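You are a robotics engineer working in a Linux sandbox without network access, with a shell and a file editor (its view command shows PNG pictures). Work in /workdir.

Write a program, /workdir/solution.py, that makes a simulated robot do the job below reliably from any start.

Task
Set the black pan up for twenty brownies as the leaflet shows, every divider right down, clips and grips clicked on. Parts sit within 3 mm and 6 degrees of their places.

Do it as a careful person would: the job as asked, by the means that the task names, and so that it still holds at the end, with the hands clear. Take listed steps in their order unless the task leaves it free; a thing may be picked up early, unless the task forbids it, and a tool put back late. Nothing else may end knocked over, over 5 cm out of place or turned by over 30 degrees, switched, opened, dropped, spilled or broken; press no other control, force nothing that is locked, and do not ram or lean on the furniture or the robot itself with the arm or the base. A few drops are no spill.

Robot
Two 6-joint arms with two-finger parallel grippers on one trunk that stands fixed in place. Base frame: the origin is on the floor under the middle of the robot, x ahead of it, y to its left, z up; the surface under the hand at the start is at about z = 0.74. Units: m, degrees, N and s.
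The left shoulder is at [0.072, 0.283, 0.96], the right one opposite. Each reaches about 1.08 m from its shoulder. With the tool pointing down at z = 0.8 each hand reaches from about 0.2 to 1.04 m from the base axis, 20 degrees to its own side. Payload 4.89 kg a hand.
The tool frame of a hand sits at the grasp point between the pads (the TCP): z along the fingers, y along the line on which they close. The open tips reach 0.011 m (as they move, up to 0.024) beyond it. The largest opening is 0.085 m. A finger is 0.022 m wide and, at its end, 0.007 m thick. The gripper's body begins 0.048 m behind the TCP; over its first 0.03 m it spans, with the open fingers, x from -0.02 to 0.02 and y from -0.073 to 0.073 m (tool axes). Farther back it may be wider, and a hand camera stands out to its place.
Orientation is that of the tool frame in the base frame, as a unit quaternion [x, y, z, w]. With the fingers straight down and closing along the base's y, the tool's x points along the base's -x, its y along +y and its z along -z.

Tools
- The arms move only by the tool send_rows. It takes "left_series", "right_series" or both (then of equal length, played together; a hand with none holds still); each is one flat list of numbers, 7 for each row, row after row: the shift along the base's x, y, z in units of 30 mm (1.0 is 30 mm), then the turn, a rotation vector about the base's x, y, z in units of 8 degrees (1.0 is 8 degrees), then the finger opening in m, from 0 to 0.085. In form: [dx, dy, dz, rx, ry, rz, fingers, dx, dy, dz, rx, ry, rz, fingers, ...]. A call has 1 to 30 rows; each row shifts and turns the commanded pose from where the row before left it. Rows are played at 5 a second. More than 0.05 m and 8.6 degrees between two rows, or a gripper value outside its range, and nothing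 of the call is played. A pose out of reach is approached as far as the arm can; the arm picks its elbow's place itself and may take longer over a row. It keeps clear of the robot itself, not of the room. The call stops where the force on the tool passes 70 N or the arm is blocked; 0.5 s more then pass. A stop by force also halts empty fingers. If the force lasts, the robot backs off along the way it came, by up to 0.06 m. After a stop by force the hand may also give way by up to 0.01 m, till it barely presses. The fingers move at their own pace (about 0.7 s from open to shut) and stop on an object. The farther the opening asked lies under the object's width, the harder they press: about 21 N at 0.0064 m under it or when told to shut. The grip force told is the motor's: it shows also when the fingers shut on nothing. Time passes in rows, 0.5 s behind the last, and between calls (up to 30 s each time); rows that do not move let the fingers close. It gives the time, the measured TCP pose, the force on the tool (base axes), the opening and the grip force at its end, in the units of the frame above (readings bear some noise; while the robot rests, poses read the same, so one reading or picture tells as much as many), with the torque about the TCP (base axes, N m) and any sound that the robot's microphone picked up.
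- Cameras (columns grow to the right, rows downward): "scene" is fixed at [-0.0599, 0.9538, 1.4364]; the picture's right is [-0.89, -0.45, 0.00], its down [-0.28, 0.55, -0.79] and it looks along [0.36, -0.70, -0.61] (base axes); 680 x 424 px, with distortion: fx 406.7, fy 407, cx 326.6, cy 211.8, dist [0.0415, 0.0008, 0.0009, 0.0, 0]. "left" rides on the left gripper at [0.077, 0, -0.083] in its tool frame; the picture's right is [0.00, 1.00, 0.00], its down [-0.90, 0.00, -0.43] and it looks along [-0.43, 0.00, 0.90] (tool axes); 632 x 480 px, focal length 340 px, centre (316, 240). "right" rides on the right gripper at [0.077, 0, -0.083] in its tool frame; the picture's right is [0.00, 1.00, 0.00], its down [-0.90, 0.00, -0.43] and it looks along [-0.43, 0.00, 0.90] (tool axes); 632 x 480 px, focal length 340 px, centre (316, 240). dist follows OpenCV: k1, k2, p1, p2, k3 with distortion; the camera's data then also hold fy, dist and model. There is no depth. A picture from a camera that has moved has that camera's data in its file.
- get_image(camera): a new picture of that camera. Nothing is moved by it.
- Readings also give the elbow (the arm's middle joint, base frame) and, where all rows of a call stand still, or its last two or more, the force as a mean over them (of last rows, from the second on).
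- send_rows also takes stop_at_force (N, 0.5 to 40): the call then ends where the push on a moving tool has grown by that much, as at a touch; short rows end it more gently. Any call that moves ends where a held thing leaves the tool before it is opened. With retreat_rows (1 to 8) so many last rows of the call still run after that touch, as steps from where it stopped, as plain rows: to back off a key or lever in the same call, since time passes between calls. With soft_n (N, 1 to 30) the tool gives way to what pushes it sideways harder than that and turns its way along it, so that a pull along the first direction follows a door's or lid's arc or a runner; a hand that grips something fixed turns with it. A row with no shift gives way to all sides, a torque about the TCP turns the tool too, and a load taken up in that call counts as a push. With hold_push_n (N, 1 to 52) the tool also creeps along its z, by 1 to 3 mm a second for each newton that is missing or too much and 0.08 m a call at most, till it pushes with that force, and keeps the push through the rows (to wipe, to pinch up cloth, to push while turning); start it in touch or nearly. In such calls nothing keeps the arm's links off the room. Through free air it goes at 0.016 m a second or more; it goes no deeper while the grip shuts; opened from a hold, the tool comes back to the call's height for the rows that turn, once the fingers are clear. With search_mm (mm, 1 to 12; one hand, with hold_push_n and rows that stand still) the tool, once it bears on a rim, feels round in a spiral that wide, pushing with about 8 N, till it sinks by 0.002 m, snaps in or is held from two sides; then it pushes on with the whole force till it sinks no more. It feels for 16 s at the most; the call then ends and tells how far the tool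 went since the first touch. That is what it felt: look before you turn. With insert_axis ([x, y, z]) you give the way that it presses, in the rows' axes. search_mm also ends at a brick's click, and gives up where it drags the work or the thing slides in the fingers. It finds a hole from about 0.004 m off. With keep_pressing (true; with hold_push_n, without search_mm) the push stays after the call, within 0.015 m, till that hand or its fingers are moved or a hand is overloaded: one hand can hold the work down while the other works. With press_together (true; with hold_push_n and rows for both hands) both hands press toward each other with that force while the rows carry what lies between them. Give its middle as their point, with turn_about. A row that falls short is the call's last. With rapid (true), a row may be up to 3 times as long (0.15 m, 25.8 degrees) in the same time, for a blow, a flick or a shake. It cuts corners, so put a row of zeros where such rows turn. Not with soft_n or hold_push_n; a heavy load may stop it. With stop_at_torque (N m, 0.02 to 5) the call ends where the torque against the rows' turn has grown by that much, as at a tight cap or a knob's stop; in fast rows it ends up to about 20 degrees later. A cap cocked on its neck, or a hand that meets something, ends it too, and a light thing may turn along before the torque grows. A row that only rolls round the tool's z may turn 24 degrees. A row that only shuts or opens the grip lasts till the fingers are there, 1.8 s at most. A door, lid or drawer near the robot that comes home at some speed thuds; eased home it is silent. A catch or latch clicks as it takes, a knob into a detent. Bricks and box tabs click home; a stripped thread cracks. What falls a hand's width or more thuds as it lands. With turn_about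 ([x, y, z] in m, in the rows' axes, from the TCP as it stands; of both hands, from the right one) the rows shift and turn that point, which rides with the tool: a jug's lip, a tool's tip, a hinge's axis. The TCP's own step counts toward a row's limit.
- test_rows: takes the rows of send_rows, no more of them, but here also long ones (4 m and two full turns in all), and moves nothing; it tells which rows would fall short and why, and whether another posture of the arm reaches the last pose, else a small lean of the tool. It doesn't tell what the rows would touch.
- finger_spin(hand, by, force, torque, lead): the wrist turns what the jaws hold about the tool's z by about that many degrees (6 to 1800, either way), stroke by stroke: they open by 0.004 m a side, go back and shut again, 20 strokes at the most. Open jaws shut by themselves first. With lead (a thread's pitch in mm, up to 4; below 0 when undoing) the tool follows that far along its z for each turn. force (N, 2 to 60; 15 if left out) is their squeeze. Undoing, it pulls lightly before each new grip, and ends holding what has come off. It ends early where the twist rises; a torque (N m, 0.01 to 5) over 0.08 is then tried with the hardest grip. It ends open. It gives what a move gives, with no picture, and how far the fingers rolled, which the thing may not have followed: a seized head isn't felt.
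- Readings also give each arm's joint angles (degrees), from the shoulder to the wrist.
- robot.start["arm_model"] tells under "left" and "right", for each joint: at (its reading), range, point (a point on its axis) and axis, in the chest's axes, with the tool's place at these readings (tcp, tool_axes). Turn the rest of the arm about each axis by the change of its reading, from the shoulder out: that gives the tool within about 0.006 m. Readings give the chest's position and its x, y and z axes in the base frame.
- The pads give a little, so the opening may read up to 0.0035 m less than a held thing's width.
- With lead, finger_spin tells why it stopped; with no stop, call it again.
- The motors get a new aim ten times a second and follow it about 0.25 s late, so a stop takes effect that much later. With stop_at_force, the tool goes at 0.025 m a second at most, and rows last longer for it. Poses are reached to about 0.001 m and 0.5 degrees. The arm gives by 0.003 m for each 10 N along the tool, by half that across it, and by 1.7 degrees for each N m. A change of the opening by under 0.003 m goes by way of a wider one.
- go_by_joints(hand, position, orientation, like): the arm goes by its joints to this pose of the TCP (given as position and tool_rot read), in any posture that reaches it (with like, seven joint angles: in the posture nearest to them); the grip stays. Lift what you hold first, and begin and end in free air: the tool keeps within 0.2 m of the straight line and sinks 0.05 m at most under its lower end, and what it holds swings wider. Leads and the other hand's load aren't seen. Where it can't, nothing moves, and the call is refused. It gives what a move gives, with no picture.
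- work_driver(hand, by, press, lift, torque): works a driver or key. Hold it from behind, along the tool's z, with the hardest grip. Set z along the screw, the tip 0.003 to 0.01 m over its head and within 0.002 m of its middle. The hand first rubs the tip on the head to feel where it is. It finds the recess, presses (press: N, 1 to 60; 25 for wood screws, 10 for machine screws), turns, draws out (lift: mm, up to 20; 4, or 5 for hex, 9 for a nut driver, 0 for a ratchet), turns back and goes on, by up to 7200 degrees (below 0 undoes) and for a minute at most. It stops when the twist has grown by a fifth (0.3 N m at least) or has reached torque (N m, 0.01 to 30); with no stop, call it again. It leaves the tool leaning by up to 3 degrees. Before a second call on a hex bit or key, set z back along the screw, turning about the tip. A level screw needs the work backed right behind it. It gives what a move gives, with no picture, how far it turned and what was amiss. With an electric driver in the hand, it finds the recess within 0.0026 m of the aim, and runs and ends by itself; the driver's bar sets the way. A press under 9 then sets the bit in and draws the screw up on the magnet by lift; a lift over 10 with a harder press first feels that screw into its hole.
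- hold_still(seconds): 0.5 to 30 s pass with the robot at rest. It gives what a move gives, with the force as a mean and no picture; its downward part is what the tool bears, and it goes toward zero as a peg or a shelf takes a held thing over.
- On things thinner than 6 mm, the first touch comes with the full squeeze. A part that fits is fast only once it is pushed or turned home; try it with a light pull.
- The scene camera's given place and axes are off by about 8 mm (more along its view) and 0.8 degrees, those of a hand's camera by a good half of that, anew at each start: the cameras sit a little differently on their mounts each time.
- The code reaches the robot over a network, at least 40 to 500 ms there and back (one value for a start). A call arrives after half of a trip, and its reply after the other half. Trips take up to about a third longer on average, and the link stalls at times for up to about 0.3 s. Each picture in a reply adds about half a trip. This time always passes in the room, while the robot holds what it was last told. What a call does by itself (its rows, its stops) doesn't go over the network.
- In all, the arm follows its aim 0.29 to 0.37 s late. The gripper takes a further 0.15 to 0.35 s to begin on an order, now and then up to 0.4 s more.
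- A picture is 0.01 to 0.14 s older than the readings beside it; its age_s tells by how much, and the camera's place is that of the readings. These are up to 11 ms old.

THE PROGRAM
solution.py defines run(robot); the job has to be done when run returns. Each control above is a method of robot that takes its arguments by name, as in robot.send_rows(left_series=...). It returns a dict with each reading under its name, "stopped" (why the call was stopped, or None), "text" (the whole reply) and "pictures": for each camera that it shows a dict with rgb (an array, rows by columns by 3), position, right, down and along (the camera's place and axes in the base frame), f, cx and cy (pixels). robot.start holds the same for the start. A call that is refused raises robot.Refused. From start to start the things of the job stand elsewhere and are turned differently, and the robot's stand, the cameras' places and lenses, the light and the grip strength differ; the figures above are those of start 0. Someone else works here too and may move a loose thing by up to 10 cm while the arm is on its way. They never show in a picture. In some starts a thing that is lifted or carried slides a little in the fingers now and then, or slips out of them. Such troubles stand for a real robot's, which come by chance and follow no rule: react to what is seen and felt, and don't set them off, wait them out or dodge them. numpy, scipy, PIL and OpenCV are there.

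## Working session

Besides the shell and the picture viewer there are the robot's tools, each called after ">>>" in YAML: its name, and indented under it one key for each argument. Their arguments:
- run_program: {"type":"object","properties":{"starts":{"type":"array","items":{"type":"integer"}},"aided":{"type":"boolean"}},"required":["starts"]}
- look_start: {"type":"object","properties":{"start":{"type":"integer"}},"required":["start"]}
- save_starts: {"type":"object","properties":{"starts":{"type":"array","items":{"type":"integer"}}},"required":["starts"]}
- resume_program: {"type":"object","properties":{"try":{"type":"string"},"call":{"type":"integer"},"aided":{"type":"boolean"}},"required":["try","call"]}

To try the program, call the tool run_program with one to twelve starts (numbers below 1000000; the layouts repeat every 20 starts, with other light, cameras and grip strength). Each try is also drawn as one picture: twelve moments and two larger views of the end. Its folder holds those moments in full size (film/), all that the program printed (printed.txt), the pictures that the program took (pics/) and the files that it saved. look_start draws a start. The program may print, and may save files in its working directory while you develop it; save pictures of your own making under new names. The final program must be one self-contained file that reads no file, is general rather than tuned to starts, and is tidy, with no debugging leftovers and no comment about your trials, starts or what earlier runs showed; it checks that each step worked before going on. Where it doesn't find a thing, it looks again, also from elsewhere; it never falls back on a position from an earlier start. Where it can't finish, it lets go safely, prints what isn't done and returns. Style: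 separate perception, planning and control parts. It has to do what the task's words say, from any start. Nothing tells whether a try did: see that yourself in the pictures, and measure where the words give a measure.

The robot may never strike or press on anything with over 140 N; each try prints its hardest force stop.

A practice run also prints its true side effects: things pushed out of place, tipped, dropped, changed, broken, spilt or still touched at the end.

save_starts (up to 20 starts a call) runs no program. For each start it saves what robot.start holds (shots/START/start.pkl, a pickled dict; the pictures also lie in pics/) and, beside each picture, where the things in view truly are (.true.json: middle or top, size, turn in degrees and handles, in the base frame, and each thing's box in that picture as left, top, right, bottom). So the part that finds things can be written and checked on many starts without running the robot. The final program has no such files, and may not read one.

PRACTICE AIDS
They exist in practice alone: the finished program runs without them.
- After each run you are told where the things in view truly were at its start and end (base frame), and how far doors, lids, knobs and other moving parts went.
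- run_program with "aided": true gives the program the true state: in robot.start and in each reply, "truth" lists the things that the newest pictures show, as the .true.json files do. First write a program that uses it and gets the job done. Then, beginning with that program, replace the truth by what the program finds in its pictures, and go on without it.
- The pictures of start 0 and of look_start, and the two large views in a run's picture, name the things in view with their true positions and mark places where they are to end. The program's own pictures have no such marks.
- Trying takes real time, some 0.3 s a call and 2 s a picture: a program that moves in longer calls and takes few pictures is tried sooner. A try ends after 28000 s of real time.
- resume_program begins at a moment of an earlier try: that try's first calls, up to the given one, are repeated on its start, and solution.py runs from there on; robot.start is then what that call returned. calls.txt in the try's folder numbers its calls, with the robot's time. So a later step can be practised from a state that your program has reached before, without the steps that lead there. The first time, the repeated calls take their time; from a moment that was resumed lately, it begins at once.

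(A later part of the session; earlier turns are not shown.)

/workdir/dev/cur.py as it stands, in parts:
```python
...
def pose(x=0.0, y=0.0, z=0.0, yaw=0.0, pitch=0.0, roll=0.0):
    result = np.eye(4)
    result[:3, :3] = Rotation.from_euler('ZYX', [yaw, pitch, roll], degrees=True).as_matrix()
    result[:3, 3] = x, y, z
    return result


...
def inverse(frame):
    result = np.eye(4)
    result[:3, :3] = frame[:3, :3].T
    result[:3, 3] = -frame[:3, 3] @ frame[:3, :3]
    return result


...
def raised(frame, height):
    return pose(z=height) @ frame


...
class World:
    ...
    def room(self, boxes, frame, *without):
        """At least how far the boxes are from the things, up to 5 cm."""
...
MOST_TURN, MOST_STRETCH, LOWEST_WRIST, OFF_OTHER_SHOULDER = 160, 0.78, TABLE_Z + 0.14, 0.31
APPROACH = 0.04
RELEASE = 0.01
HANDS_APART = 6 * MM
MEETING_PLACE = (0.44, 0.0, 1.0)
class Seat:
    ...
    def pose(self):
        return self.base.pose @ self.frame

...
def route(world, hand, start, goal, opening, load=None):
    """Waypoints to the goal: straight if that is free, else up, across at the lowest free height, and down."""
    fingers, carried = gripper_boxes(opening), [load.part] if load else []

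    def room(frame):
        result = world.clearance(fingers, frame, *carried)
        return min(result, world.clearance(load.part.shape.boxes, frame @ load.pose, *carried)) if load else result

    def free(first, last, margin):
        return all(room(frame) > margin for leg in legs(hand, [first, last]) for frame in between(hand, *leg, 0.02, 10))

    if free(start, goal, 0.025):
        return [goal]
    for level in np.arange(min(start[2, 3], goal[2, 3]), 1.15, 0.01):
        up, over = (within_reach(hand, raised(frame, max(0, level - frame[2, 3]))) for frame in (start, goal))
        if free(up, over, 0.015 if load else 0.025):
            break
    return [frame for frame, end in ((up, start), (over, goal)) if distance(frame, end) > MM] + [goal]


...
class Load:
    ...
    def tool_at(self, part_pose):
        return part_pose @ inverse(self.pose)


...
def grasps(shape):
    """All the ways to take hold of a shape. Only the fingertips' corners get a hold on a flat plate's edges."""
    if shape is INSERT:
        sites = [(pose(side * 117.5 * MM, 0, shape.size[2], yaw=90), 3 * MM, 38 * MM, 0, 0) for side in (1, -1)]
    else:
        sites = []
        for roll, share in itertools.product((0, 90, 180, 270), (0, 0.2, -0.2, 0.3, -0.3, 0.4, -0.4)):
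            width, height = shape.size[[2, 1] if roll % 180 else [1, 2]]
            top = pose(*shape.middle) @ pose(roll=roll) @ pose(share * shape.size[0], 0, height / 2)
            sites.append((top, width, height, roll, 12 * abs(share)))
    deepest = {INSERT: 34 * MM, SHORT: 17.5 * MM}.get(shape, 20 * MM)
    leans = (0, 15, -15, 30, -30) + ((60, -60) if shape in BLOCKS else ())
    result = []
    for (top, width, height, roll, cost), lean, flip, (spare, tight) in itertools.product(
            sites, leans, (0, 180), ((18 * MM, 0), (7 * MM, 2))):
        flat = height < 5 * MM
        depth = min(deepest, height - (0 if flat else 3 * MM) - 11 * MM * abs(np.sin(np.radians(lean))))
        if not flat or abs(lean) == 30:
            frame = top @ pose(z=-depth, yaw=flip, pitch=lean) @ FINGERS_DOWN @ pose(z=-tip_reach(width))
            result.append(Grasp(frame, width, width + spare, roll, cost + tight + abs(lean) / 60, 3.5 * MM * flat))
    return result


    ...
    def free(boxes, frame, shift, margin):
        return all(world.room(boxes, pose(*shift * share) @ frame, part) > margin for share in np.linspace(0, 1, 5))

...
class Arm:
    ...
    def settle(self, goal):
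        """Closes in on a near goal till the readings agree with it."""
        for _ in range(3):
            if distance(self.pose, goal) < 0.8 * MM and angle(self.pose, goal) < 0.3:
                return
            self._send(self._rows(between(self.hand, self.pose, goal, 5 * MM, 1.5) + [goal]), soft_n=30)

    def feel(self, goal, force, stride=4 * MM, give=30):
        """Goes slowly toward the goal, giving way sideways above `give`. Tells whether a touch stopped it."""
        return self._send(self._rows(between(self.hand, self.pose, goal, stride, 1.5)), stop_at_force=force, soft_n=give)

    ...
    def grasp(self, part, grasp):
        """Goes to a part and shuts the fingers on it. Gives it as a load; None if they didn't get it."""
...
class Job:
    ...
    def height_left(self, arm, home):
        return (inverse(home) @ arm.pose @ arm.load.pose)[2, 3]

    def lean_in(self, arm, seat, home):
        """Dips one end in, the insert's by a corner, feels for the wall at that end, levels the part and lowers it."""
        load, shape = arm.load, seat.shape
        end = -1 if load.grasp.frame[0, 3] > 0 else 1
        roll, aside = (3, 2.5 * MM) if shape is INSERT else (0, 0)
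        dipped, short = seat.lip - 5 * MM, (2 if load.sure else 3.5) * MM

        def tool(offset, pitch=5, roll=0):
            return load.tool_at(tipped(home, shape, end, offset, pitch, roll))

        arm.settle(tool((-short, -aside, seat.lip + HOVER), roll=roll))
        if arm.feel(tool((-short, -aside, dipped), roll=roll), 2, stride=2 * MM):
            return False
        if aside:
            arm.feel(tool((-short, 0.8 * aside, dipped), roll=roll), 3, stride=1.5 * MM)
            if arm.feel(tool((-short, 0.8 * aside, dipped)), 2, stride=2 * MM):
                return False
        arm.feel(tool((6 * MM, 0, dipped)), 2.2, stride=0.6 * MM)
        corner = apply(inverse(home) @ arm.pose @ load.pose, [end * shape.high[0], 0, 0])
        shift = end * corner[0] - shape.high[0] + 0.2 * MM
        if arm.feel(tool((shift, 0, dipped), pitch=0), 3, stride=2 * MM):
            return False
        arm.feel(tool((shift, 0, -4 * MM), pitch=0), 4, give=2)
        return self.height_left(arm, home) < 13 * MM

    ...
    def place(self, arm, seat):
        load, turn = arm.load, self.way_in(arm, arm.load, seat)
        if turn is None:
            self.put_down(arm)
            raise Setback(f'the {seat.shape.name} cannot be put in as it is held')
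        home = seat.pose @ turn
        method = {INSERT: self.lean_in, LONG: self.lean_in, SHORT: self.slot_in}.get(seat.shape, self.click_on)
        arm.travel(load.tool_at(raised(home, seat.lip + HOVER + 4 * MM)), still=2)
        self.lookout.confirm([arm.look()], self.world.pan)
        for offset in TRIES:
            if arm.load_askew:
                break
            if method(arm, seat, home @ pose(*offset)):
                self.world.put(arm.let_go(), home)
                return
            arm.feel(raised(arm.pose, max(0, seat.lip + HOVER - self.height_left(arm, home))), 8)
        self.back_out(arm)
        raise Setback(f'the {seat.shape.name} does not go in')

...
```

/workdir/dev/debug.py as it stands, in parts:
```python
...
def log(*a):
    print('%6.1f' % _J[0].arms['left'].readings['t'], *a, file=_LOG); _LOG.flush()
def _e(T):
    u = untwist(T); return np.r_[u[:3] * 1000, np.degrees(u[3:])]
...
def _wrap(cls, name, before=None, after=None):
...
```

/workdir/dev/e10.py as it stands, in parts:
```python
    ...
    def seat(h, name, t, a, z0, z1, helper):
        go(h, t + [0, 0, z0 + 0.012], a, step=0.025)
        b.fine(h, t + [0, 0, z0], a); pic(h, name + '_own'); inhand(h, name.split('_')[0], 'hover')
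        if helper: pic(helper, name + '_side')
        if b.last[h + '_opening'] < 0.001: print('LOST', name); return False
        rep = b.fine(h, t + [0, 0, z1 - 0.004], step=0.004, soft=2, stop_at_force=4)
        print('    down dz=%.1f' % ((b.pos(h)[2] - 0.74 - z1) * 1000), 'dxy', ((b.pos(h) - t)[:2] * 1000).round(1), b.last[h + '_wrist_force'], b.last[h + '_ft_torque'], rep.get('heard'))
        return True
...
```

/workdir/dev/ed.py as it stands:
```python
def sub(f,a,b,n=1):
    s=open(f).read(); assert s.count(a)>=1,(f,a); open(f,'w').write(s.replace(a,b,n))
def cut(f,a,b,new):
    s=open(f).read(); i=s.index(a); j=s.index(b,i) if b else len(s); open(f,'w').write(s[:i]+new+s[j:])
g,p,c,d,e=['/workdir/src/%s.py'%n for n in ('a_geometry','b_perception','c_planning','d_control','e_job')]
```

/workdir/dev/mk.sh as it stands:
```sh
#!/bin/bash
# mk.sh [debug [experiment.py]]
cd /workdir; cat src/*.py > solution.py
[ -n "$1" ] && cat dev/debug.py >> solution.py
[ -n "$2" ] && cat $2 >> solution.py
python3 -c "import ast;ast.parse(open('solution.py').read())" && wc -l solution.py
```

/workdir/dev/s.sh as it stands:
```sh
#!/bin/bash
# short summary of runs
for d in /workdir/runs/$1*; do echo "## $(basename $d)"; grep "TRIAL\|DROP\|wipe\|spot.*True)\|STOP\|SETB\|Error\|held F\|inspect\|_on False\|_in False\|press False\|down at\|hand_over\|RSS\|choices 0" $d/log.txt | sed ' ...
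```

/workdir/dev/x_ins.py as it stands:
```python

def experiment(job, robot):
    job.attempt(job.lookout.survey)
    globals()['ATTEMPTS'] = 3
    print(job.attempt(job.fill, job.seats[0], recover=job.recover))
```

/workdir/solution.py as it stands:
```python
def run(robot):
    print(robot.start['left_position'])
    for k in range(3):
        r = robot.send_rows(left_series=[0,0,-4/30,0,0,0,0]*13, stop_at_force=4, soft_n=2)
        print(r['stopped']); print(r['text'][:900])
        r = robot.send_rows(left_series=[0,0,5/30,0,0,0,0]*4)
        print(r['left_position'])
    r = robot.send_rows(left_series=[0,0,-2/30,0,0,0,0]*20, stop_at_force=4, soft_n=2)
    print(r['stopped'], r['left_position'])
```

```bash
cd /workdir; python3 - <<'E'
exec(open('/workdir/dev/ed.py').read())
sub(c,'''    def free(first, last, margin):
        return all(room(frame) > margin for leg''','''    def free(first, last):
        return all(room(frame) > HEADROOM for leg''')
sub(c,"free(start, goal, 0.025)","free(start, goal)")
sub(c,"free(up, over, 0.015 if load else 0.025)","free(up, over)")
sub(c,"APPROACH = 0.04\n","APPROACH = 0.04\nHEADROOM = 0.025\n")
sub(e,'''    def lean_in(self, arm, seat, home):''','''    def gauge(self, arm, seat, home):
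        """Learns how far the insert has slid in the fingers by touching the pan's rim with the held end."""
        load = arm.load
        over_rim = home @ pose(np.sign(load.grasp.frame[0, 3]) * 6 * MM, 0, seat.lip)
        arm.settle(load.tool_at(raised(over_rim, 2 * HOVER)))
        if arm.feel(load.tool_at(raised(over_rim, -HOVER)), 4, stride=2 * MM):
            load.pose = load.pose @ pose(z=seat.lip - self.height_left(arm, home))

    def lean_in(self, arm, seat, home):''')
sub(e,'''        arm.settle(tool((-short, -aside, seat.lip + HOVER), roll=roll))
''','''        if shape is INSERT:
            self.gauge(arm, seat, home)
        arm.settle(tool((-short, -aside, seat.lip + HOVER), roll=roll))
''')
sub(e,"raised(home, seat.lip + HOVER + 4 * MM)), still=2)","raised(home, seat.lip + 2 * HOVER)), still=2)")
E
cat >> dev/debug.py <<'E'
_wrap(Job, 'gauge', lambda self, arm, *a: arm.load.pose.copy(), lambda self, s, r, arm, *a: log('  gauge', _e(inverse(s) @ arm.load.pose)[2], arm.opening))
E
sed -i "s/ATTEMPTS'\] = 3/ATTEMPTS'] = 5/" dev/x_ins.py; dev/mk.sh d dev/x_ins.py
```

```text
1808 solution.py
```

>>> run_program:
  starts: [41,30,0,47,48,55]
  aided: true

```text
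start 41: the program ran to its end; ended at 164 s after 79 calls; force stops 0; side effects: none; picture: runs/033_start41/film.png
truly, at the start (base frame, m): square-cornered baking pan middle [0.466, 0.176, 0.768], turned -94.0 degrees; lifting insert middle [0.488, 0.582, 0.78], turned -36.0 degrees; long divider middle [0.533, -0.164, 0.768], turned -107.0 degrees; long divider middle [0.565, -0.174, 0.768], turned -107.0 degrees; long divider middle [0.596, -0.183, 0.768], turned -107.0 degrees; short divider middle [0.407, -0.126, 0.768], turned -107.0 degrees; short divider middle [0.438, -0.136, 0.768], turned -107.0 degrees; short divider middle [0.47, -0.145, 0.768], turned -107.0 degrees; short divider middle [0.502, -0.155, 0.768], turned -107.0 degrees; rim clip middle [0.271, 0.245, 0.748], turned -180.0 degrees; handle grip middle [0.286, 0.324, 0.749], turned -151.0 degrees; rim clip middle [0.224, 0.107, 0.748], turned 126.0 degrees; handle grip middle [0.253, 0.009, 0.749], turned 92.0 degrees; strip holder middle [0.502, -0.155, 0.751], turned -107.0 degrees; leaflet middle [0.734, 0.206, 0.873], turned -87.0 degrees
truly, at the end (base frame, m): square-cornered baking pan middle [0.466, 0.176, 0.768], turned -94.0 degrees; lifting insert middle [0.466, 0.176, 0.787], turned -94.0 degrees; long divider middle [0.533, -0.164, 0.768], turned -107.0 degrees; long divider middle [0.565, -0.174, 0.768], turned -107.0 degrees; long divider middle [0.596, -0.183, 0.768], turned -107.0 degrees; short divider middle [0.407, -0.126, 0.768], turned -107.0 degrees; short divider middle [0.438, -0.136, 0.768], turned -107.0 degrees; short divider middle [0.47, -0.145, 0.768], turned -107.0 degrees; short divider middle [0.502, -0.155, 0.768], turned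 -107.0 degrees; rim clip middle [0.271, 0.245, 0.748], turned -180.0 degrees; handle grip middle [0.286, 0.324, 0.749], turned -151.0 degrees; rim clip middle [0.224, 0.107, 0.748], turned 126.0 degrees; handle grip middle [0.253, 0.009, 0.749], turned 92.0 degrees; leaflet middle [0.734, 0.206, 0.873], turned -87.0 degrees; strip holder middle [0.502, -0.155, 0.751], turned -107.0 degrees
True

start 30: the program ran to its end; ended at 154 s after 82 calls; force stops 0; side effects: none; picture: runs/033_start30/film.png
truly, at the start (base frame, m): square-cornered baking pan middle [0.497, 0.207, 0.768], turned -91.0 degrees; lifting insert middle [0.484, 0.579, 0.78], turned -170.0 degrees; long divider middle [0.615, -0.153, 0.768], turned -83.0 degrees; long divider middle [0.648, -0.149, 0.768], turned -83.0 degrees; long divider middle [0.681, -0.145, 0.768], turned -83.0 degrees; short divider middle [0.484, -0.168, 0.768], turned -83.0 degrees; short divider middle [0.517, -0.164, 0.768], turned -83.0 degrees; short divider middle [0.55, -0.16, 0.768], turned -83.0 degrees; short divider middle [0.582, -0.157, 0.768], turned -83.0 degrees; rim clip middle [0.354, 0.266, 0.748], turned -110.0 degrees; handle grip middle [0.431, 0.423, 0.749], turned 96.0 degrees; rim clip middle [0.309, 0.162, 0.748], turned -17.0 degrees; handle grip middle [0.369, -0.059, 0.749], turned 143.0 degrees; leaflet middle [0.737, 0.237, 0.873], turned -87.0 degrees; strip holder middle [0.582, -0.157, 0.751], turned -83.0 degrees
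truly, at the end (base frame, m): square-cornered baking pan middle [0.497, 0.207, 0.768], turned -91.0 degrees; lifting insert middle [0.496, 0.208, 0.787], turned 89.0 degrees; long divider middle [0.615, -0.153, 0.768], turned -83.0 degrees; long divider middle [0.648, -0.149, 0.768], turned -83.0 degrees; long divider middle [0.681, -0.145, 0.768], turned -83.0 degrees; short divider middle [0.484, -0.168, 0.768], turned -83.0 degrees; short divider middle [0.517, -0.164, 0.768], turned -83.0 degrees; short divider middle [0.55, -0.16, 0.768], turned -83.0 degrees; short divider middle [0.582, -0.157, 0.768], turned -83.0 degrees; rim clip middle [0.354, 0.266, 0.748], turned -110.0 degrees; handle grip middle [0.431, 0.423, 0.749], turned 96.0 degrees; rim clip middle [0.309, 0.162, 0.748], turned -17.0 degrees; handle grip middle [0.369, -0.059, 0.749], turned 143.0 degrees; leaflet middle [0.737, 0.237, 0.873], turned -87.0 degrees; strip holder middle [0.582, -0.157, 0.751], turned -83.0 degrees
True

start 0: the program ran to its end; ended at 157 s after 81 calls; force stops 0; side effects: none; picture: runs/033_start0/film.png
truly, at the start (base frame, m): square-cornered baking pan middle [0.481, 0.126, 0.768], turned -94.0 degrees; lifting insert middle [0.419, 0.584, 0.78], turned 31.0 degrees; long divider middle [0.437, -0.198, 0.768], turned -77.0 degrees; long divider middle [0.469, -0.19, 0.768], turned -77.0 degrees; long divider middle [0.501, -0.183, 0.768], turned -77.0 degrees; short divider middle [0.309, -0.229, 0.768], turned -77.0 degrees; short divider middle [0.341, -0.221, 0.768], turned -77.0 degrees; short divider middle [0.373, -0.213, 0.768], turned -77.0 degrees; short divider middle [0.405, -0.206, 0.768], turned -77.0 degrees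; rim clip middle [0.288, 0.225, 0.748], turned -68.0 degrees; handle grip middle [0.318, 0.314, 0.749], turned 180.0 degrees; rim clip middle [0.316, 0.146, 0.748], turned -156.0 degrees; handle grip middle [0.307, -0.037, 0.749], turned -134.0 degrees; leaflet middle [0.736, 0.079, 0.873], turned -92.0 degrees; strip holder middle [0.405, -0.206, 0.751], turned -77.0 degrees
truly, at the end (base frame, m): square-cornered baking pan middle [0.481, 0.126, 0.768], turned -94.0 degrees; lifting insert middle [0.482, 0.126, 0.787], turned -94.0 degrees; long divider middle [0.437, -0.198, 0.768], turned -77.0 degrees; long divider middle [0.469, -0.19, 0.768], turned -77.0 degrees; long divider middle [0.501, -0.183, 0.768], turned -77.0 degrees; short divider middle [0.309, -0.229, 0.768], turned -77.0 degrees; short divider middle [0.341, -0.221, 0.768], turned -77.0 degrees; short divider middle [0.373, -0.213, 0.768], turned -77.0 degrees; short divider middle [0.405, -0.206, 0.768], turned -77.0 degrees; rim clip middle [0.288, 0.225, 0.748], turned -68.0 degrees; handle grip middle [0.318, 0.314, 0.749], turned 180.0 degrees; rim clip middle [0.316, 0.146, 0.748], turned -156.0 degrees; handle grip middle [0.307, -0.037, 0.749], turned -134.0 degrees; leaflet middle [0.736, 0.079, 0.873], turned -92.0 degrees; strip holder middle [0.405, -0.206, 0.751], turned -77.0 degrees
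True

start 47: the program ran to its end; ended at 152 s after 81 calls; force stops 0; side effects: none; picture: runs/033_start47/film.png
truly, at the start (base frame, m): square-cornered baking pan middle [0.553, 0.136, 0.768], turned -94.0 degrees; lifting insert middle [0.543, 0.542, 0.78], turned 89.0 degrees; long divider middle [0.623, -0.188, 0.768], turned -84.0 degrees; long divider middle [0.656, -0.184, 0.768], turned -84.0 degrees; long divider middle [0.689, -0.18, 0.768], turned -84.0 degrees; short divider middle [0.492, -0.202, 0.768], turned -84.0 degrees; short divider middle [0.525, -0.199, 0.768], turned -84.0 degrees; short divider middle [0.558, -0.195, 0.768], turned -84.0 degrees; short divider middle [0.59, -0.191, 0.768], turned -84.0 degrees; rim clip middle [0.348, 0.175, 0.748], turned -168.0 degrees; handle grip middle [0.388, 0.307, 0.749], turned -18.0 degrees; rim clip middle [0.345, 0.104, 0.748], turned -57.0 degrees; handle grip middle [0.337, 0.0, 0.749], turned 1.0 degrees; leaflet middle [0.79, 0.207, 0.873], turned -93.0 degrees; strip holder middle [0.59, -0.191, 0.751], turned -84.0 degrees
truly, at the end (base frame, m): square-cornered baking pan middle [0.553, 0.136, 0.768], turned -94.0 degrees; lifting insert middle [0.553, 0.135, 0.787], turned 86.0 degrees; long divider middle [0.623, -0.188, 0.768], turned -84.0 degrees; long divider middle [0.656, -0.184, 0.768], turned -84.0 degrees; long divider middle [0.689, -0.18, 0.768], turned -84.0 degrees; short divider middle [0.492, -0.202, 0.768], turned -84.0 degrees; short divider middle [0.525, -0.199, 0.768], turned -84.0 degrees; short divider middle [0.558, -0.195, 0.768], turned -84.0 degrees; short divider middle [0.59, -0.191, 0.768], turned -84.0 degrees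; rim clip middle [0.348, 0.175, 0.748], turned -168.0 degrees; handle grip middle [0.388, 0.307, 0.749], turned -18.0 degrees; rim clip middle [0.345, 0.104, 0.748], turned -57.0 degrees; handle grip middle [0.337, 0.0, 0.749], turned 1.0 degrees; leaflet middle [0.79, 0.207, 0.873], turned -93.0 degrees; strip holder middle [0.59, -0.191, 0.751], turned -84.0 degrees
True

start 48: the program ran to its end; ended at 160 s after 77 calls; force stops 0; side effects: none; picture: runs/033_start48/film.png
truly, at the start (base frame, m): square-cornered baking pan middle [0.475, 0.224, 0.768], turned -81.0 degrees; lifting insert middle [0.429, 0.635, 0.78], turned -123.0 degrees; long divider middle [0.454, -0.115, 0.768], turned -79.0 degrees; long divider middle [0.487, -0.109, 0.768], turned -79.0 degrees; long divider middle [0.519, -0.102, 0.768], turned -79.0 degrees; short divider middle [0.325, -0.141, 0.768], turned -79.0 degrees; short divider middle [0.357, -0.135, 0.768], turned -79.0 degrees; short divider middle [0.39, -0.128, 0.768], turned -79.0 degrees; short divider middle [0.422, -0.122, 0.768], turned -79.0 degrees; rim clip middle [0.259, 0.251, 0.748], turned -120.0 degrees; handle grip middle [0.277, 0.401, 0.749], turned 65.0 degrees; rim clip middle [0.264, 0.13, 0.748], turned -61.0 degrees; handle grip middle [0.246, 0.048, 0.749], turned 87.0 degrees; leaflet middle [0.723, 0.181, 0.873], turned -89.0 degrees; strip holder middle [0.422, -0.122, 0.751], turned -79.0 degrees
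truly, at the end (base frame, m): square-cornered baking pan middle [0.475, 0.224, 0.768], turned -81.0 degrees; lifting insert middle [0.476, 0.223, 0.787], turned -81.0 degrees; long divider middle [0.454, -0.115, 0.768], turned -79.0 degrees; long divider middle [0.487, -0.109, 0.768], turned -79.0 degrees; long divider middle [0.519, -0.102, 0.768], turned -79.0 degrees; short divider middle [0.325, -0.141, 0.768], turned -79.0 degrees; short divider middle [0.357, -0.135, 0.768], turned -79.0 degrees; short divider middle [0.39, -0.128, 0.768], turned -79.0 degrees; short divider middle [0.422, -0.122, 0.768], turned -79.0 degrees; rim clip middle [0.259, 0.251, 0.748], turned -120.0 degrees; handle grip middle [0.277, 0.401, 0.749], turned 65.0 degrees; rim clip middle [0.264, 0.13, 0.748], turned -61.0 degrees; handle grip middle [0.246, 0.048, 0.749], turned 87.0 degrees; leaflet middle [0.723, 0.181, 0.873], turned -89.0 degrees; strip holder middle [0.422, -0.122, 0.751], turned -79.0 degrees
True

start 55: the program ran to its end; ended at 147 s after 81 calls; force stops 0; side effects: none; picture: runs/033_start55/film.png
truly, at the start (base frame, m): square-cornered baking pan middle [0.471, 0.185, 0.768], turned -98.0 degrees; lifting insert middle [0.508, 0.542, 0.78], turned -101.0 degrees; long divider middle [0.467, -0.223, 0.768], turned -118.0 degrees; long divider middle [0.496, -0.239, 0.768], turned -118.0 degrees; long divider middle [0.525, -0.254, 0.768], turned -118.0 degrees; short divider middle [0.351, -0.16, 0.768], turned -118.0 degrees; short divider middle [0.38, -0.176, 0.768], turned -118.0 degrees; short divider middle [0.409, -0.191, 0.768], turned -118.0 degrees; short divider middle [0.438, -0.207, 0.768], turned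 -118.0 degrees; rim clip middle [0.301, 0.176, 0.748], turned 175.0 degrees; handle grip middle [0.282, 0.298, 0.749], turned -90.0 degrees; rim clip middle [0.261, 0.105, 0.748], turned -164.0 degrees; handle grip middle [0.251, -0.024, 0.749], turned -163.0 degrees; leaflet middle [0.725, 0.105, 0.873], turned -90.0 degrees; strip holder middle [0.438, -0.207, 0.751], turned -118.0 degrees
truly, at the end (base frame, m): square-cornered baking pan middle [0.471, 0.185, 0.768], turned -98.0 degrees; lifting insert middle [0.471, 0.184, 0.787], turned -98.0 degrees; long divider middle [0.467, -0.223, 0.768], turned -118.0 degrees; long divider middle [0.496, -0.239, 0.768], turned -118.0 degrees; long divider middle [0.525, -0.254, 0.768], turned -118.0 degrees; short divider middle [0.351, -0.16, 0.768], turned -118.0 degrees; short divider middle [0.38, -0.176, 0.768], turned -118.0 degrees; short divider middle [0.409, -0.191, 0.768], turned -118.0 degrees; short divider middle [0.438, -0.207, 0.768], turned -118.0 degrees; rim clip middle [0.301, 0.176, 0.748], turned 175.0 degrees; handle grip middle [0.282, 0.298, 0.749], turned -90.0 degrees; rim clip middle [0.261, 0.105, 0.748], turned -164.0 degrees; handle grip middle [0.251, -0.024, 0.749], turned -163.0 degrees; leaflet middle [0.725, 0.105, 0.873], turned -90.0 degrees; strip holder middle [0.438, -0.207, 0.751], turned -118.0 degrees
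True
```

```bash
cd /workdir; for d in runs/033*; do echo $d; grep "lean_in\|SETB\|held\|spot.*True)\|gauge" $d/log.txt | cut -c1-130; done; cat src/*.py > dev/cur.py; python3 dev/slides.py 033
```

```text
runs/033_start0
 115.1   held True 0.0027 17.0 [-0.1  0.   0.   0.   0.3  0. ] [-1.0, -0.3, 0.9]
 133.0   gauge -1.2696374521158211 0.0031
 151.8   lean_in True [-1.5  0.6  2.6  0.   0.  -0.1] 
runs/033_start30
 113.6   held True 0.0027 20.4 [-0.2  0.   0.9 -0.  -0.3  0. ] [0.4, -1.0, 0.0]
 129.3   gauge -7.221871752256331 0.0034
 148.5   lean_in True [-1.5 -0.1  1.  -0.   0.6  0.2] 
runs/033_start41
 120.6   held True 0.003 15.9 [-0.7  0.  -0.8 -0.   0.4 -0. ] [0.8, 0.7, -0.4]
 137.4   gauge -1.3005489226091127 0.003
 158.0   lean_in True [-1.1 -0.2  3.2 -0.2 -0.3 -0.1] 
runs/033_start47
 113.0   held True 0.0029 17.3 [ 0.   0.   0.3  0.  -0.2  0. ] [0.5, -0.5, 1.5]
 127.8   gauge -1.6234914166755876 0.0031
 147.2   lean_in True [-1.8 -0.3  1.8  0.  -0.1 -0.1] 
runs/033_start48
 119.4   held True 0.0029 35.3 [ 0.1  0.   0.5 -0.   0.1 -0. ] [-0.7, -0.1, 0.5]
 135.8   gauge -0.5033806287803588 0.0029
 154.0   lean_in True [-1.6 -0.9  3.5 -0.2  0.3  0. ] 
runs/033_start55
 109.7   held True 0.0029 23.4 [-0.3  0.  -0.2 -0.   0.2  0. ] [0.2, 0.9, 0.5]
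 125.7   gauge -1.1683086068001862 0.0033
 142.3   lean_in True [-1.7 -0.3  3.6 -0.   0.2 -0.1] 
runs/033_start30/015.pkl insert 124 err [ 0.3 -0.6 -8.9] tilt 1 open 3.4
Counter({'insert': 6})
```

```bash
cd /workdir; dev/mk.sh d
```

```text
1803 solution.py
```

>>> run_program:
  starts: [28,29,25,41,35,39]
  aided: true

```text
start 28: the program ran to its end; ended at 829 s after 450 calls; force stops 0; side effects: none; picture: runs/034_start28/film.png
truly, at the start (base frame, m): square-cornered baking pan middle [0.475, 0.224, 0.768], turned -81.0 degrees; lifting insert middle [0.429, 0.635, 0.78], turned -123.0 degrees; long divider middle [0.454, -0.115, 0.768], turned -79.0 degrees; long divider middle [0.487, -0.109, 0.768], turned -79.0 degrees; long divider middle [0.519, -0.102, 0.768], turned -79.0 degrees; short divider middle [0.325, -0.141, 0.768], turned -79.0 degrees; short divider middle [0.357, -0.135, 0.768], turned -79.0 degrees; short divider middle [0.39, -0.128, 0.768], turned -79.0 degrees; short divider middle [0.422, -0.122, 0.768], turned -79.0 degrees; rim clip middle [0.259, 0.251, 0.748], turned -120.0 degrees; handle grip middle [0.277, 0.401, 0.749], turned 65.0 degrees; rim clip middle [0.264, 0.13, 0.748], turned -61.0 degrees; handle grip middle [0.246, 0.047, 0.749], turned 87.0 degrees; strip holder middle [0.422, -0.122, 0.751], turned -79.0 degrees; leaflet middle [0.723, 0.181, 0.873], turned -89.0 degrees
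truly, at the end (base frame, m): square-cornered baking pan middle [0.475, 0.224, 0.768], turned -81.0 degrees; lifting insert middle [0.476, 0.226, 0.787], turned -81.0 degrees; long divider middle [0.522, 0.234, 0.77], turned -81.0 degrees; long divider middle [0.431, 0.219, 0.77], turned -81.0 degrees; long divider middle [0.477, 0.226, 0.77], turned -81.0 degrees; short divider middle [0.466, 0.295, 0.77], turned -171.0 degrees; short divider middle [0.473, 0.249, 0.77], turned -171.0 degrees; short divider middle [0.48, 0.204, 0.77], turned -171.0 degrees; short divider middle [0.487, 0.159, 0.77], turned -171.0 degrees; rim clip middle [0.38, 0.21, 0.799], turned -81.0 degrees; handle grip middle [0.452, 0.375, 0.797], turned 99.0 degrees; rim clip middle [0.57, 0.239, 0.799], turned -81.0 degrees; handle grip middle [0.499, 0.074, 0.797], turned 98.0 degrees
Setback: the handle grip is not where it was
The pan is set up.

start 29: the program ran to its end; ended at 634 s after 415 calls; force stops 0; side effects: none; picture: runs/034_start29/film.png
truly, at the start (base frame, m): square-cornered baking pan middle [0.444, 0.137, 0.768], turned -97.0 degrees; lifting insert middle [0.462, 0.461, 0.78], turned 179.0 degrees; long divider middle [0.526, -0.206, 0.768], turned -84.0 degrees; long divider middle [0.559, -0.203, 0.768], turned -84.0 degrees; long divider middle [0.592, -0.199, 0.768], turned -84.0 degrees; short divider middle [0.395, -0.219, 0.768], turned -84.0 degrees; short divider middle [0.428, -0.216, 0.768], turned -84.0 degrees; short divider middle [0.461, -0.213, 0.768], turned -84.0 degrees; short divider middle [0.493, -0.209, 0.768], turned -84.0 degrees; rim clip middle [0.251, 0.21, 0.748], turned -50.0 degrees; handle grip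 middle [0.246, 0.302, 0.749], turned -71.0 degrees; rim clip middle [0.232, 0.128, 0.748], turned 178.0 degrees; handle grip middle [0.337, -0.1, 0.749], turned 1.0 degrees; leaflet middle [0.737, 0.163, 0.873], turned -86.0 degrees; strip holder middle [0.493, -0.209, 0.751], turned -84.0 degrees
truly, at the end (base frame, m): square-cornered baking pan middle [0.444, 0.137, 0.768], turned -98.0 degrees; lifting insert middle [0.443, 0.138, 0.787], turned 82.0 degrees; long divider middle [0.489, 0.132, 0.77], turned -98.0 degrees; long divider middle [0.443, 0.138, 0.77], turned -98.0 degrees; long divider middle [0.397, 0.144, 0.77], turned -97.0 degrees; short divider middle [0.434, 0.069, 0.77], turned 173.0 degrees; short divider middle [0.44, 0.115, 0.77], turned 172.0 degrees; short divider middle [0.446, 0.161, 0.77], turned 173.0 degrees; short divider middle [0.452, 0.207, 0.77], turned 173.0 degrees; rim clip middle [0.348, 0.149, 0.799], turned -98.0 degrees; handle grip middle [0.464, 0.288, 0.797], turned -98.0 degrees; rim clip middle [0.539, 0.124, 0.799], turned 83.0 degrees; handle grip middle [0.424, -0.014, 0.797], turned -98.0 degrees
The pan is set up.

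start 25: the program ran to its end; ended at 747 s after 459 calls; force stops 0; side effects: none; picture: runs/034_start25/film.png
truly, at the start (base frame, m): square-cornered baking pan middle [0.446, 0.125, 0.768], turned -93.0 degrees; lifting insert middle [0.449, 0.552, 0.78], turned 104.0 degrees; long divider middle [0.362, -0.202, 0.768], turned -88.0 degrees; long divider middle [0.395, -0.2, 0.768], turned -88.0 degrees; long divider middle [0.428, -0.199, 0.768], turned -88.0 degrees; short divider middle [0.23, -0.207, 0.768], turned -88.0 degrees; short divider middle [0.263, -0.206, 0.768], turned -88.0 degrees; short divider middle [0.296, -0.204, 0.768], turned -88.0 degrees; short divider middle [0.329, -0.203, 0.768], turned -88.0 degrees; rim clip middle [0.283, 0.193, 0.748], turned -77.0 degrees; handle grip middle [0.371, 0.378, 0.749], turned -101.0 degrees; rim clip middle [0.274, 0.077, 0.748], turned -139.0 degrees; handle grip middle [0.266, -0.06, 0.749], turned -100.0 degrees; leaflet middle [0.744, 0.053, 0.873], turned -95.0 degrees; strip holder middle [0.329, -0.203, 0.751], turned -88.0 degrees
truly, at the end (base frame, m): square-cornered baking pan middle [0.446, 0.125, 0.768], turned -93.0 degrees; lifting insert middle [0.445, 0.126, 0.787], turned 87.0 degrees; long divider middle [0.491, 0.124, 0.77], turned -93.0 degrees; long divider middle [0.445, 0.127, 0.77], turned -93.0 degrees; long divider middle [0.399, 0.13, 0.77], turned -93.0 degrees; short divider middle [0.449, 0.196, 0.77], turned 177.0 degrees; short divider middle [0.447, 0.151, 0.77], turned 177.0 degrees; short divider middle [0.443, 0.104, 0.77], turned 177.0 degrees; short divider middle [0.441, 0.058, 0.77], turned 176.0 degrees; rim clip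 middle [0.35, 0.131, 0.799], turned -94.0 degrees; handle grip middle [0.455, 0.277, 0.797], turned -94.0 degrees; rim clip middle [0.541, 0.119, 0.799], turned -93.0 degrees; handle grip middle [0.436, -0.027, 0.797], turned -93.0 degrees
Setback: the insert slipped out of the fingers
The pan is set up.

start 41: the program ran to its end; ended at 1024 s after 562 calls; force stops 0; side effects: none; picture: runs/034_start41/film.png
truly, at the start (base frame, m): square-cornered baking pan middle [0.466, 0.176, 0.768], turned -94.0 degrees; lifting insert middle [0.488, 0.582, 0.78], turned -36.0 degrees; long divider middle [0.533, -0.164, 0.768], turned -107.0 degrees; long divider middle [0.565, -0.174, 0.768], turned -107.0 degrees; long divider middle [0.596, -0.183, 0.768], turned -107.0 degrees; short divider middle [0.407, -0.126, 0.768], turned -107.0 degrees; short divider middle [0.438, -0.136, 0.768], turned -107.0 degrees; short divider middle [0.47, -0.145, 0.768], turned -107.0 degrees; short divider middle [0.502, -0.155, 0.768], turned -107.0 degrees; rim clip middle [0.271, 0.245, 0.748], turned -180.0 degrees; handle grip middle [0.286, 0.324, 0.749], turned -151.0 degrees; rim clip middle [0.224, 0.107, 0.748], turned 126.0 degrees; handle grip middle [0.253, 0.009, 0.749], turned 92.0 degrees; strip holder middle [0.502, -0.155, 0.751], turned -107.0 degrees; leaflet middle [0.734, 0.206, 0.873], turned -87.0 degrees
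truly, at the end (base frame, m): square-cornered baking pan middle [0.466, 0.176, 0.768], turned -94.0 degrees; lifting insert middle [0.466, 0.177, 0.787], turned -94.0 degrees; long divider middle [0.42, 0.181, 0.77], turned -94.0 degrees; long divider middle [0.465, 0.178, 0.77], turned -94.0 degrees; long divider middle [0.511, 0.175, 0.77], turned -94.0 degrees; short divider middle [0.46, 0.109, 0.77], turned 176.0 degrees; short divider middle [0.463, 0.154, 0.77], turned 176.0 degrees; short divider middle [0.467, 0.201, 0.77], turned 176.0 degrees; short divider middle [0.471, 0.246, 0.77], turned 176.0 degrees; rim clip middle [0.371, 0.183, 0.799], turned 86.0 degrees; handle grip middle [0.478, 0.328, 0.797], turned -94.0 degrees; rim clip middle [0.562, 0.169, 0.799], turned 86.0 degrees; handle grip middle [0.455, 0.024, 0.797], turned 85.0 degrees
Setback: the pan is not where it was
Setback: the handle grip has to be taken afresh
Setback: the handle grip slipped out of the fingers
Setback: the handle grip has to be taken afresh
The pan is set up.

start 35: the program ran to its end; ended at 662 s after 416 calls; force stops 0; side effects: none; picture: runs/034_start35/film.png
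truly, at the start (base frame, m): square-cornered baking pan middle [0.471, 0.185, 0.768], turned -98.0 degrees; lifting insert middle [0.508, 0.542, 0.78], turned -101.0 degrees; long divider middle [0.467, -0.223, 0.768], turned -118.0 degrees; long divider middle [0.496, -0.239, 0.768], turned -118.0 degrees; long divider middle [0.525, -0.254, 0.768], turned -118.0 degrees; short divider middle [0.351, -0.16, 0.768], turned -118.0 degrees; short divider middle [0.38, -0.176, 0.768], turned -118.0 degrees; short divider middle [0.409, -0.191, 0.768], turned -118.0 degrees; short divider middle [0.438, -0.207, 0.768], turned -118.0 degrees; rim clip middle [0.301, 0.176, 0.748], turned 175.0 degrees; handle grip middle [0.282, 0.298, 0.749], turned -90.0 degrees; rim clip middle [0.261, 0.105, 0.748], turned -164.0 degrees; handle grip middle [0.251, -0.024, 0.749], turned -163.0 degrees; strip holder middle [0.438, -0.207, 0.751], turned -118.0 degrees; leaflet middle [0.725, 0.105, 0.873], turned -90.0 degrees
truly, at the end (base frame, m): square-cornered baking pan middle [0.471, 0.185, 0.768], turned -98.0 degrees; lifting insert middle [0.471, 0.187, 0.787], turned -98.0 degrees; long divider middle [0.426, 0.194, 0.77], turned -98.0 degrees; long divider middle [0.471, 0.186, 0.77], turned -98.0 degrees; long divider middle [0.517, 0.181, 0.77], turned -98.0 degrees; short divider middle [0.461, 0.118, 0.77], turned 172.0 degrees; short divider middle [0.468, 0.164, 0.77], turned 172.0 degrees; short divider middle [0.474, 0.21, 0.77], turned 172.0 degrees; short divider middle [0.481, 0.255, 0.77], turned 172.0 degrees; rim clip middle [0.376, 0.199, 0.799], turned 82.0 degrees; handle grip middle [0.492, 0.336, 0.797], turned -98.0 degrees; rim clip middle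 [0.566, 0.172, 0.799], turned -98.0 degrees; handle grip middle [0.449, 0.035, 0.797], turned 82.0 degrees
The pan is set up.

start 39: the program ran to its end; ended at 633 s after 421 calls; force stops 0; side effects: none; picture: runs/034_start39/film.png
truly, at the start (base frame, m): square-cornered baking pan middle [0.464, 0.176, 0.768], turned -101.0 degrees; lifting insert middle [0.439, 0.554, 0.78], turned 39.0 degrees; long divider middle [0.48, -0.195, 0.768], turned -74.0 degrees; long divider middle [0.512, -0.186, 0.768], turned -74.0 degrees; long divider middle [0.544, -0.177, 0.768], turned -74.0 degrees; short divider middle [0.353, -0.23, 0.768], turned -74.0 degrees; short divider middle [0.385, -0.222, 0.768], turned -74.0 degrees; short divider middle [0.417, -0.213, 0.768], turned -74.0 degrees; short divider middle [0.449, -0.204, 0.768], turned -74.0 degrees; rim clip middle [0.249, 0.247, 0.748], turned -96.0 degrees; handle grip middle [0.29, 0.343, 0.749], turned -166.0 degrees; rim clip middle [0.258, 0.062, 0.748], turned 138.0 degrees; handle grip middle [0.259, -0.033, 0.749], turned 9.0 degrees; strip holder middle [0.449, -0.204, 0.751], turned -74.0 degrees; leaflet middle [0.724, 0.125, 0.873], turned -95.0 degrees
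truly, at the end (base frame, m): square-cornered baking pan middle [0.463, 0.175, 0.768], turned -101.0 degrees; lifting insert middle [0.463, 0.177, 0.787], turned 79.0 degrees; long divider middle [0.508, 0.168, 0.77], turned 78.0 degrees; long divider middle [0.417, 0.186, 0.77], turned 78.0 degrees; long divider middle [0.463, 0.176, 0.77], turned 78.0 degrees; short divider middle [0.476, 0.244, 0.77], turned -11.0 degrees; short divider middle [0.467, 0.199, 0.77], turned -11.0 degrees; short divider middle [0.458, 0.155, 0.77], turned -11.0 degrees; short divider middle [0.449, 0.109, 0.77], turned -11.0 degrees; rim clip middle [0.369, 0.195, 0.799], turned -102.0 degrees; handle grip middle [0.493, 0.325, 0.797], turned -101.0 degrees; rim clip middle [0.557, 0.156, 0.799], turned 78.0 degrees; handle grip middle [0.433, 0.026, 0.797], turned -101.0 degrees
The pan is set up.
```

```bash
cd /workdir; dev/s.sh 034 | head -70; grep -c "no reach" runs/034*/log.txt; grep -h " pick" runs/034*/log.txt | grep -v "att \[ *-*0\. *-*0\. " | cut -c1-140; python3 dev/slides.py 034
```

```text
## 034_start25
 119.6 SETBACK in move the insert slipped out of the fingers
 136.9   spot insert True 0.97/1444 0.97/1445 err [-0.5  0.1 -0. ] yaw -0.4 tilt 0.0/0 21s  [446.5 565.1 780. ]
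 717.7   click_on False [ 0.   0.2 10.6  0.1  0.1  0.3] 
 747.1 RSS 398 CPU 115
The pan is set up.
## 034_start28
 653.0   click_on False [-0.7 -0.5 14.9 -0.  -0.  -0.2] 
 688.1   held False 0.0002 21.5 None [-0.4, 0.1, 0.0]
 688.1 SETBACK in lose the handle grip is not where it was
 708.4   spot handle grip True 0.99/421 0.99/421 err [-0.6  0.6 -0. ] yaw -0.3 tilt 0.0/0 14s  [242.4 437.6 749. ]
 828.4 RSS 400 CPU 112
The pan is set up.
## 034_start29
 634.1 RSS 398 CPU 98
The pan is set up.
## 034_start35
 662.3 RSS 400 CPU 95
The pan is set up.
## 034_start39
 526.8   click_on False [ 0.3 -0.9 14.5  0.1  0.1 -0. ] 
 633.1 RSS 398 CPU 98
The pan is set up.
## 034_start41
 675.7 SETBACK in lose the pan is not where it was
 741.6   down at [419.7 690.  748.8]
 741.6 SETBACK in fill the handle grip has to be taken afresh
 761.4   spot handle grip True 0.99/594 0.99/594 err [ 0.2  0.4 -0. ] yaw -0.1 tilt 0.0/0 16s  [420.2 690.4 749. ]
 803.7 SETBACK in move the handle grip slipped out of the fingers
 822.7   spot handle grip True 0.99/594 0.97/594 err [ 0.6 -0.3  0.3] yaw -0.2 tilt 179.7/180 16s  [379.6 728.7 749.3]
 865.9  hand_over [-42.5  -0.  -14.4 -75.6] [47.7  0.  12.3 77.7] at [-20.4   0.   24.3]
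 880.4   inspect 0.97/38 [ 2.2  0.  -0.3  0.  -0.5  0. ] err [-0.1  1.5 -1.5] yaw 0.0 tilt 107.6/108
 913.1   down at [ 314.8 -150.2  748.3]
 913.1 SETBACK in fill the handle grip has to be taken afresh
 936.7   spot handle grip True 0.99/543 0.99/542 err [ 0.1  0.1 -0. ] yaw -0.3 tilt 0.0/0 14s  [ 315.1 -147.9  749. ]
1023.5 RSS 378 CPU 179
The pan is set up.
runs/034_start25/log.txt:0
runs/034_start28/log.txt:0
runs/034_start29/log.txt:0
runs/034_start35/log.txt:0
runs/034_start39/log.txt:0
runs/034_start41/log.txt:0
 567.7  pick left rim clip [259.1 251.9 748. ] roll 0 at [11.8  0.  29. ] open 38 att [-26.   15.   18.3  41.6]
 671.7  pick left handle grip [276.4 401.3 749. ] roll 0 at [-22.9   0.   28.6] open 40 att [  6.2  13.7  16.2 -40.6]
 727.1  pick left handle grip [242.4 437.6 749. ] roll 0 at [-28.6   0.   28.9] open 40 att [ 12.8  27.1  16.4 -41.7]
 539.9  pick left handle grip [245.9 301.9 749. ] roll 0 at [22.9  0.  28.6] open 40 att [-5.  14.2  9.8  9.5]
 565.4  pick left handle grip [281.5 298.6 749. ] roll 0 at [22.9  0.  28.6] open 40 att [ 0.1 15.   2.3 -2.7]
 463.6  pick left rim clip [248.1 247.4 748. ] roll 0 at [-6.1  0.  28.7] open 38 att [ 14.9  -1.6 -26.7 -69.4]
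 538.6  pick left handle grip [289.8 342.5 749. ] roll 0 at [-22.9   0.   28.6] open 40 att [ 14.5   3.7  -5.8 -69.8]
 532.6  pick left rim clip [270.9 245.3 748. ] roll 0 at [ 6.1  0.  28.7] open 38 att [-0.1 15.  -8.   8.2]
 604.3  pick left handle grip [285.7 324.3 749. ] roll 0 at [-22.9   0.   28.6] open 40 att [ 13.1   7.3  -7.5 -53.3]
 844.9  pick left handle grip [379.6 728.7 749.3] roll 180 at [  5.   -0.  -10.9] open 40 att [-25.2  16.7  60.5  -3.6]
runs/034_start25  119.6 SETBACK in move the insert slipped out of the fingers
runs/034_start25/023.pkl insert 187 err [ 0.5  0.2 -7.4] tilt 1 open 3.1
runs/034_start25/027.pkl long divider 244 err [-0.1 -0.1 -5.5] tilt 1 open 2.0
runs/034_start41  803.7 SETBACK in move the handle grip slipped out of the fingers
runs/034_start41/015.pkl insert 135 err [ 0.3  0.9 -2.9] tilt 1 open 2.9
runs/034_start41/023.pkl long divider 252 err [-0.5 -0.6 -3.8] tilt 0 open 2.0
runs/034_start41/031.pkl short divider 364 err [ 0.2  0.2 -4.7] tilt 0 open 2.2
Counter({'short divider': 24, 'long divider': 18, 'handle grip': 13, 'rim clip': 12, 'insert': 6})
```

```bash
cd /workdir; awk '$1>640 && $1<830' runs/034_start41/log.txt | cut -c1-165 | head -70
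```

```text
 640.9     feel 9 True [ 2.   0.  -8.3  0.   0.3 -0.1] [-0.7, -0.8, 0.4] [-0.04, 0.0, -0.01]
 640.9   click_on True [-0.1 -0.   0.6 -0.  -0.3  0.1] snap
 648.4    pic 56 left
 648.4   correct pan True 1.00/154 [ 0.1  0.  -0.  -0.  -0.  -0. ] err [0.3 0.  2.3] yaw -0.3 tilt 0.0/0
 648.4   correct insert True 1.00/205 [ 0.  -0.1  0.  -0.  -0.   0. ] err [-0.2  0.3 -0. ] yaw -0.3 tilt 0.0/0
 648.4   confirm handle grip 0.99/89 err [-0.2 -0.  -0. ] yaw -0.3 tilt 0.0/0
 648.4 == fill handle grip [-152.4    0.    48. ]
 648.4   choices 268 268 1.7s
 648.4  pick left handle grip [252.6   9.7 749. ] roll 0 at [-0.   0.  26.5] open 40 att [ -0.   -0.  -47.7  49.8]
 654.7    pic 57 left
 654.7   correct handle grip True 1.00/106 [ 0.5 -0.9 -0.  -0.   0.   0. ] err [ 0.1 -0.1 -0. ] yaw 0.2 tilt 0.0/0
 661.8     settle 4.1s [-0.2  0.5  0.5  0.1 -0.1 -0.1]
 664.5     feel 5 False [-0.7 -0.5 -1.2  0.1 -0.1 -0.1] [-0.7, -0.6, 0.4] [-0.01, 0.02, -0.01]
 666.0   held True 0.0218 19.8 [0.7 0.  1.1 0.  0.1 0. ] [0.0, 0.4, 0.2]
 666.0    pic 58 left
 666.0   confirm handle grip 0.96/75 err [0.1 0.4 0. ] yaw 0.3 tilt 0.1/0
 668.6     feel 15 False [ 0.4 -0.2  0.4  0.   0.   0. ] [-0.1, 0.4, 0.1] [0.0, 0.0, -0.02]
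 675.7    pic 59 left
 675.7   lose pan 0.32/41 err [0.3 0.  2.3] yaw -0.3 tilt 0.0/0
 675.7 SETBACK in lose the pan is not where it was
 675.7  find pan
 689.0    pic 60 right
 693.0    pic 61 right
 697.0    pic 62 right
 700.8    pic 63 right
 700.8   spot pan True 0.75/1153 0.75/1153 err [ 0.3 -0.2  2.3] yaw -0.3 tilt 0.0/0 14s pics [60, 61, 62, 63] index 0 (0.12, False) [466.3 175.8 770.3]
 719.5    pic 64 right
 719.5   correct pan True 1.00/159 [ 0.1  0.  -0.   0.   0.  -0. ] err [ 0.3 -0.1  2.3] yaw -0.4 tilt 0.0/0
 719.5   correct insert True 1.00/164 [0.1 0.  0.  0.  0.  0.1] err [-0.3  0.3  0. ] yaw -0.3 tilt 0.0/0
 719.5 == fill handle grip [-152.4    0.    48. ]
 719.5  put_down left
 738.5     feel 3 True [ 0.2  0.1 -7.8 -0.2  0.   0.1] [0.7, -0.8, 1.4] [0.02, -0.04, -0.02]
 741.6   down at [419.7 690.  748.8]
 741.6 SETBACK in fill the handle grip has to be taken afresh
 741.6  find handle grip
 746.3    pic 65 left
 750.6    pic 66 left
 753.6    pic 67 left
 757.6    pic 68 left
 761.4    pic 69 left
 761.4   spot handle grip True 0.99/594 0.99/594 err [ 0.2  0.4 -0. ] yaw -0.1 tilt 0.0/0 16s pics [65, 66, 67, 68, 69] index 11 (0.12, True) [420.2 690.4 749. ]
 782.7    pic 70 left
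 782.7   correct pan True 1.00/157 [ 0.2 -0.2 -0.   0.  -0.   0.1] err [0.4 0.  2.3] yaw -0.3 tilt 0.0/0
 782.7   correct insert True 0.99/197 [-0.1 -0.   0.   0.   0.  -0.1] err [-0.1  0.3  0. ] yaw -0.3 tilt 0.0/0
 782.7 == fill handle grip [-152.4    0.    48. ]
 782.7   choices 80 80 1.0s
 782.7  pick left handle grip [420.2 690.4 749. ] roll 0 at [-0.   0.  26.5] open 40 att [-0.  -0.  54.2 -9.3]
 789.6    pic 71 left
 789.6   correct handle grip True 1.00/106 [-0.2 -0.3  0.   0.   0.  -0. ] err [ 0.3  0.  -0. ] yaw -0.2 tilt 0.0/0
 794.0     settle 1.5s [-0.2 -0.5  0.1  0.1  0.1 -0.1]
 796.7     feel 5 False [ 0.2  0.   0.3 -0.1 -0.1  0.3] [-0.6, 1.3, 0.0] [0.03, -0.03, -0.01]
 798.2   held True 0.0219 20.2 [-0.2  0.  -0.3  0.   0.1  0. ] [0.0, -0.2, -0.8]
 798.2    pic 72 left
 798.2   confirm handle grip 0.96/77 err [ 0.3  0.1 -0. ] yaw -0.5 tilt 0.1/0
 800.9     feel 15 False [ 0.1 -0.   0.5  0.   0.   0. ] [0.2, 0.2, -1.0] [0.03, 0.0, 0.0]
 803.7 SETBACK in move the handle grip slipped out of the fingers
 803.7  find handle grip
 807.9    pic 73 left
 811.9    pic 74 left
 814.9    pic 75 left
 818.9    pic 76 left
 822.7    pic 77 left
 822.7   spot handle grip True 0.99/594 0.97/594 err [ 0.6 -0.3  0.3] yaw -0.2 tilt 179.7/180 16s pics [73, 74, 75, 76, 77] index 11 (0.12, True) [379.6 728.7 749.3]
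```

```bash
cd /workdir; grep -h "confirm" runs/03[04]*/log.txt | awk '{n=$3; if($3=="long"||$3=="short"||$3=="rim"||$3=="handle"){n=$3; s=$5}else{s=$4}; split(s,a,"/"); if(a[2]>=25 && a[1]<0.7) print n,s}' | sort | uniq -c | sort -k2,2 -k3,3 | head -60; grep -h "confirm" runs/03[04]*/log.txt | wc -l
```

```text
      1 long 0.38/179
      1 long 0.59/160
      1 long 0.61/179
      1 long 0.69/179
      1 pan 0.49/35
      1 pan 0.66/41
      1 pan 0.66/62
      1 short 0.63/129
533
```

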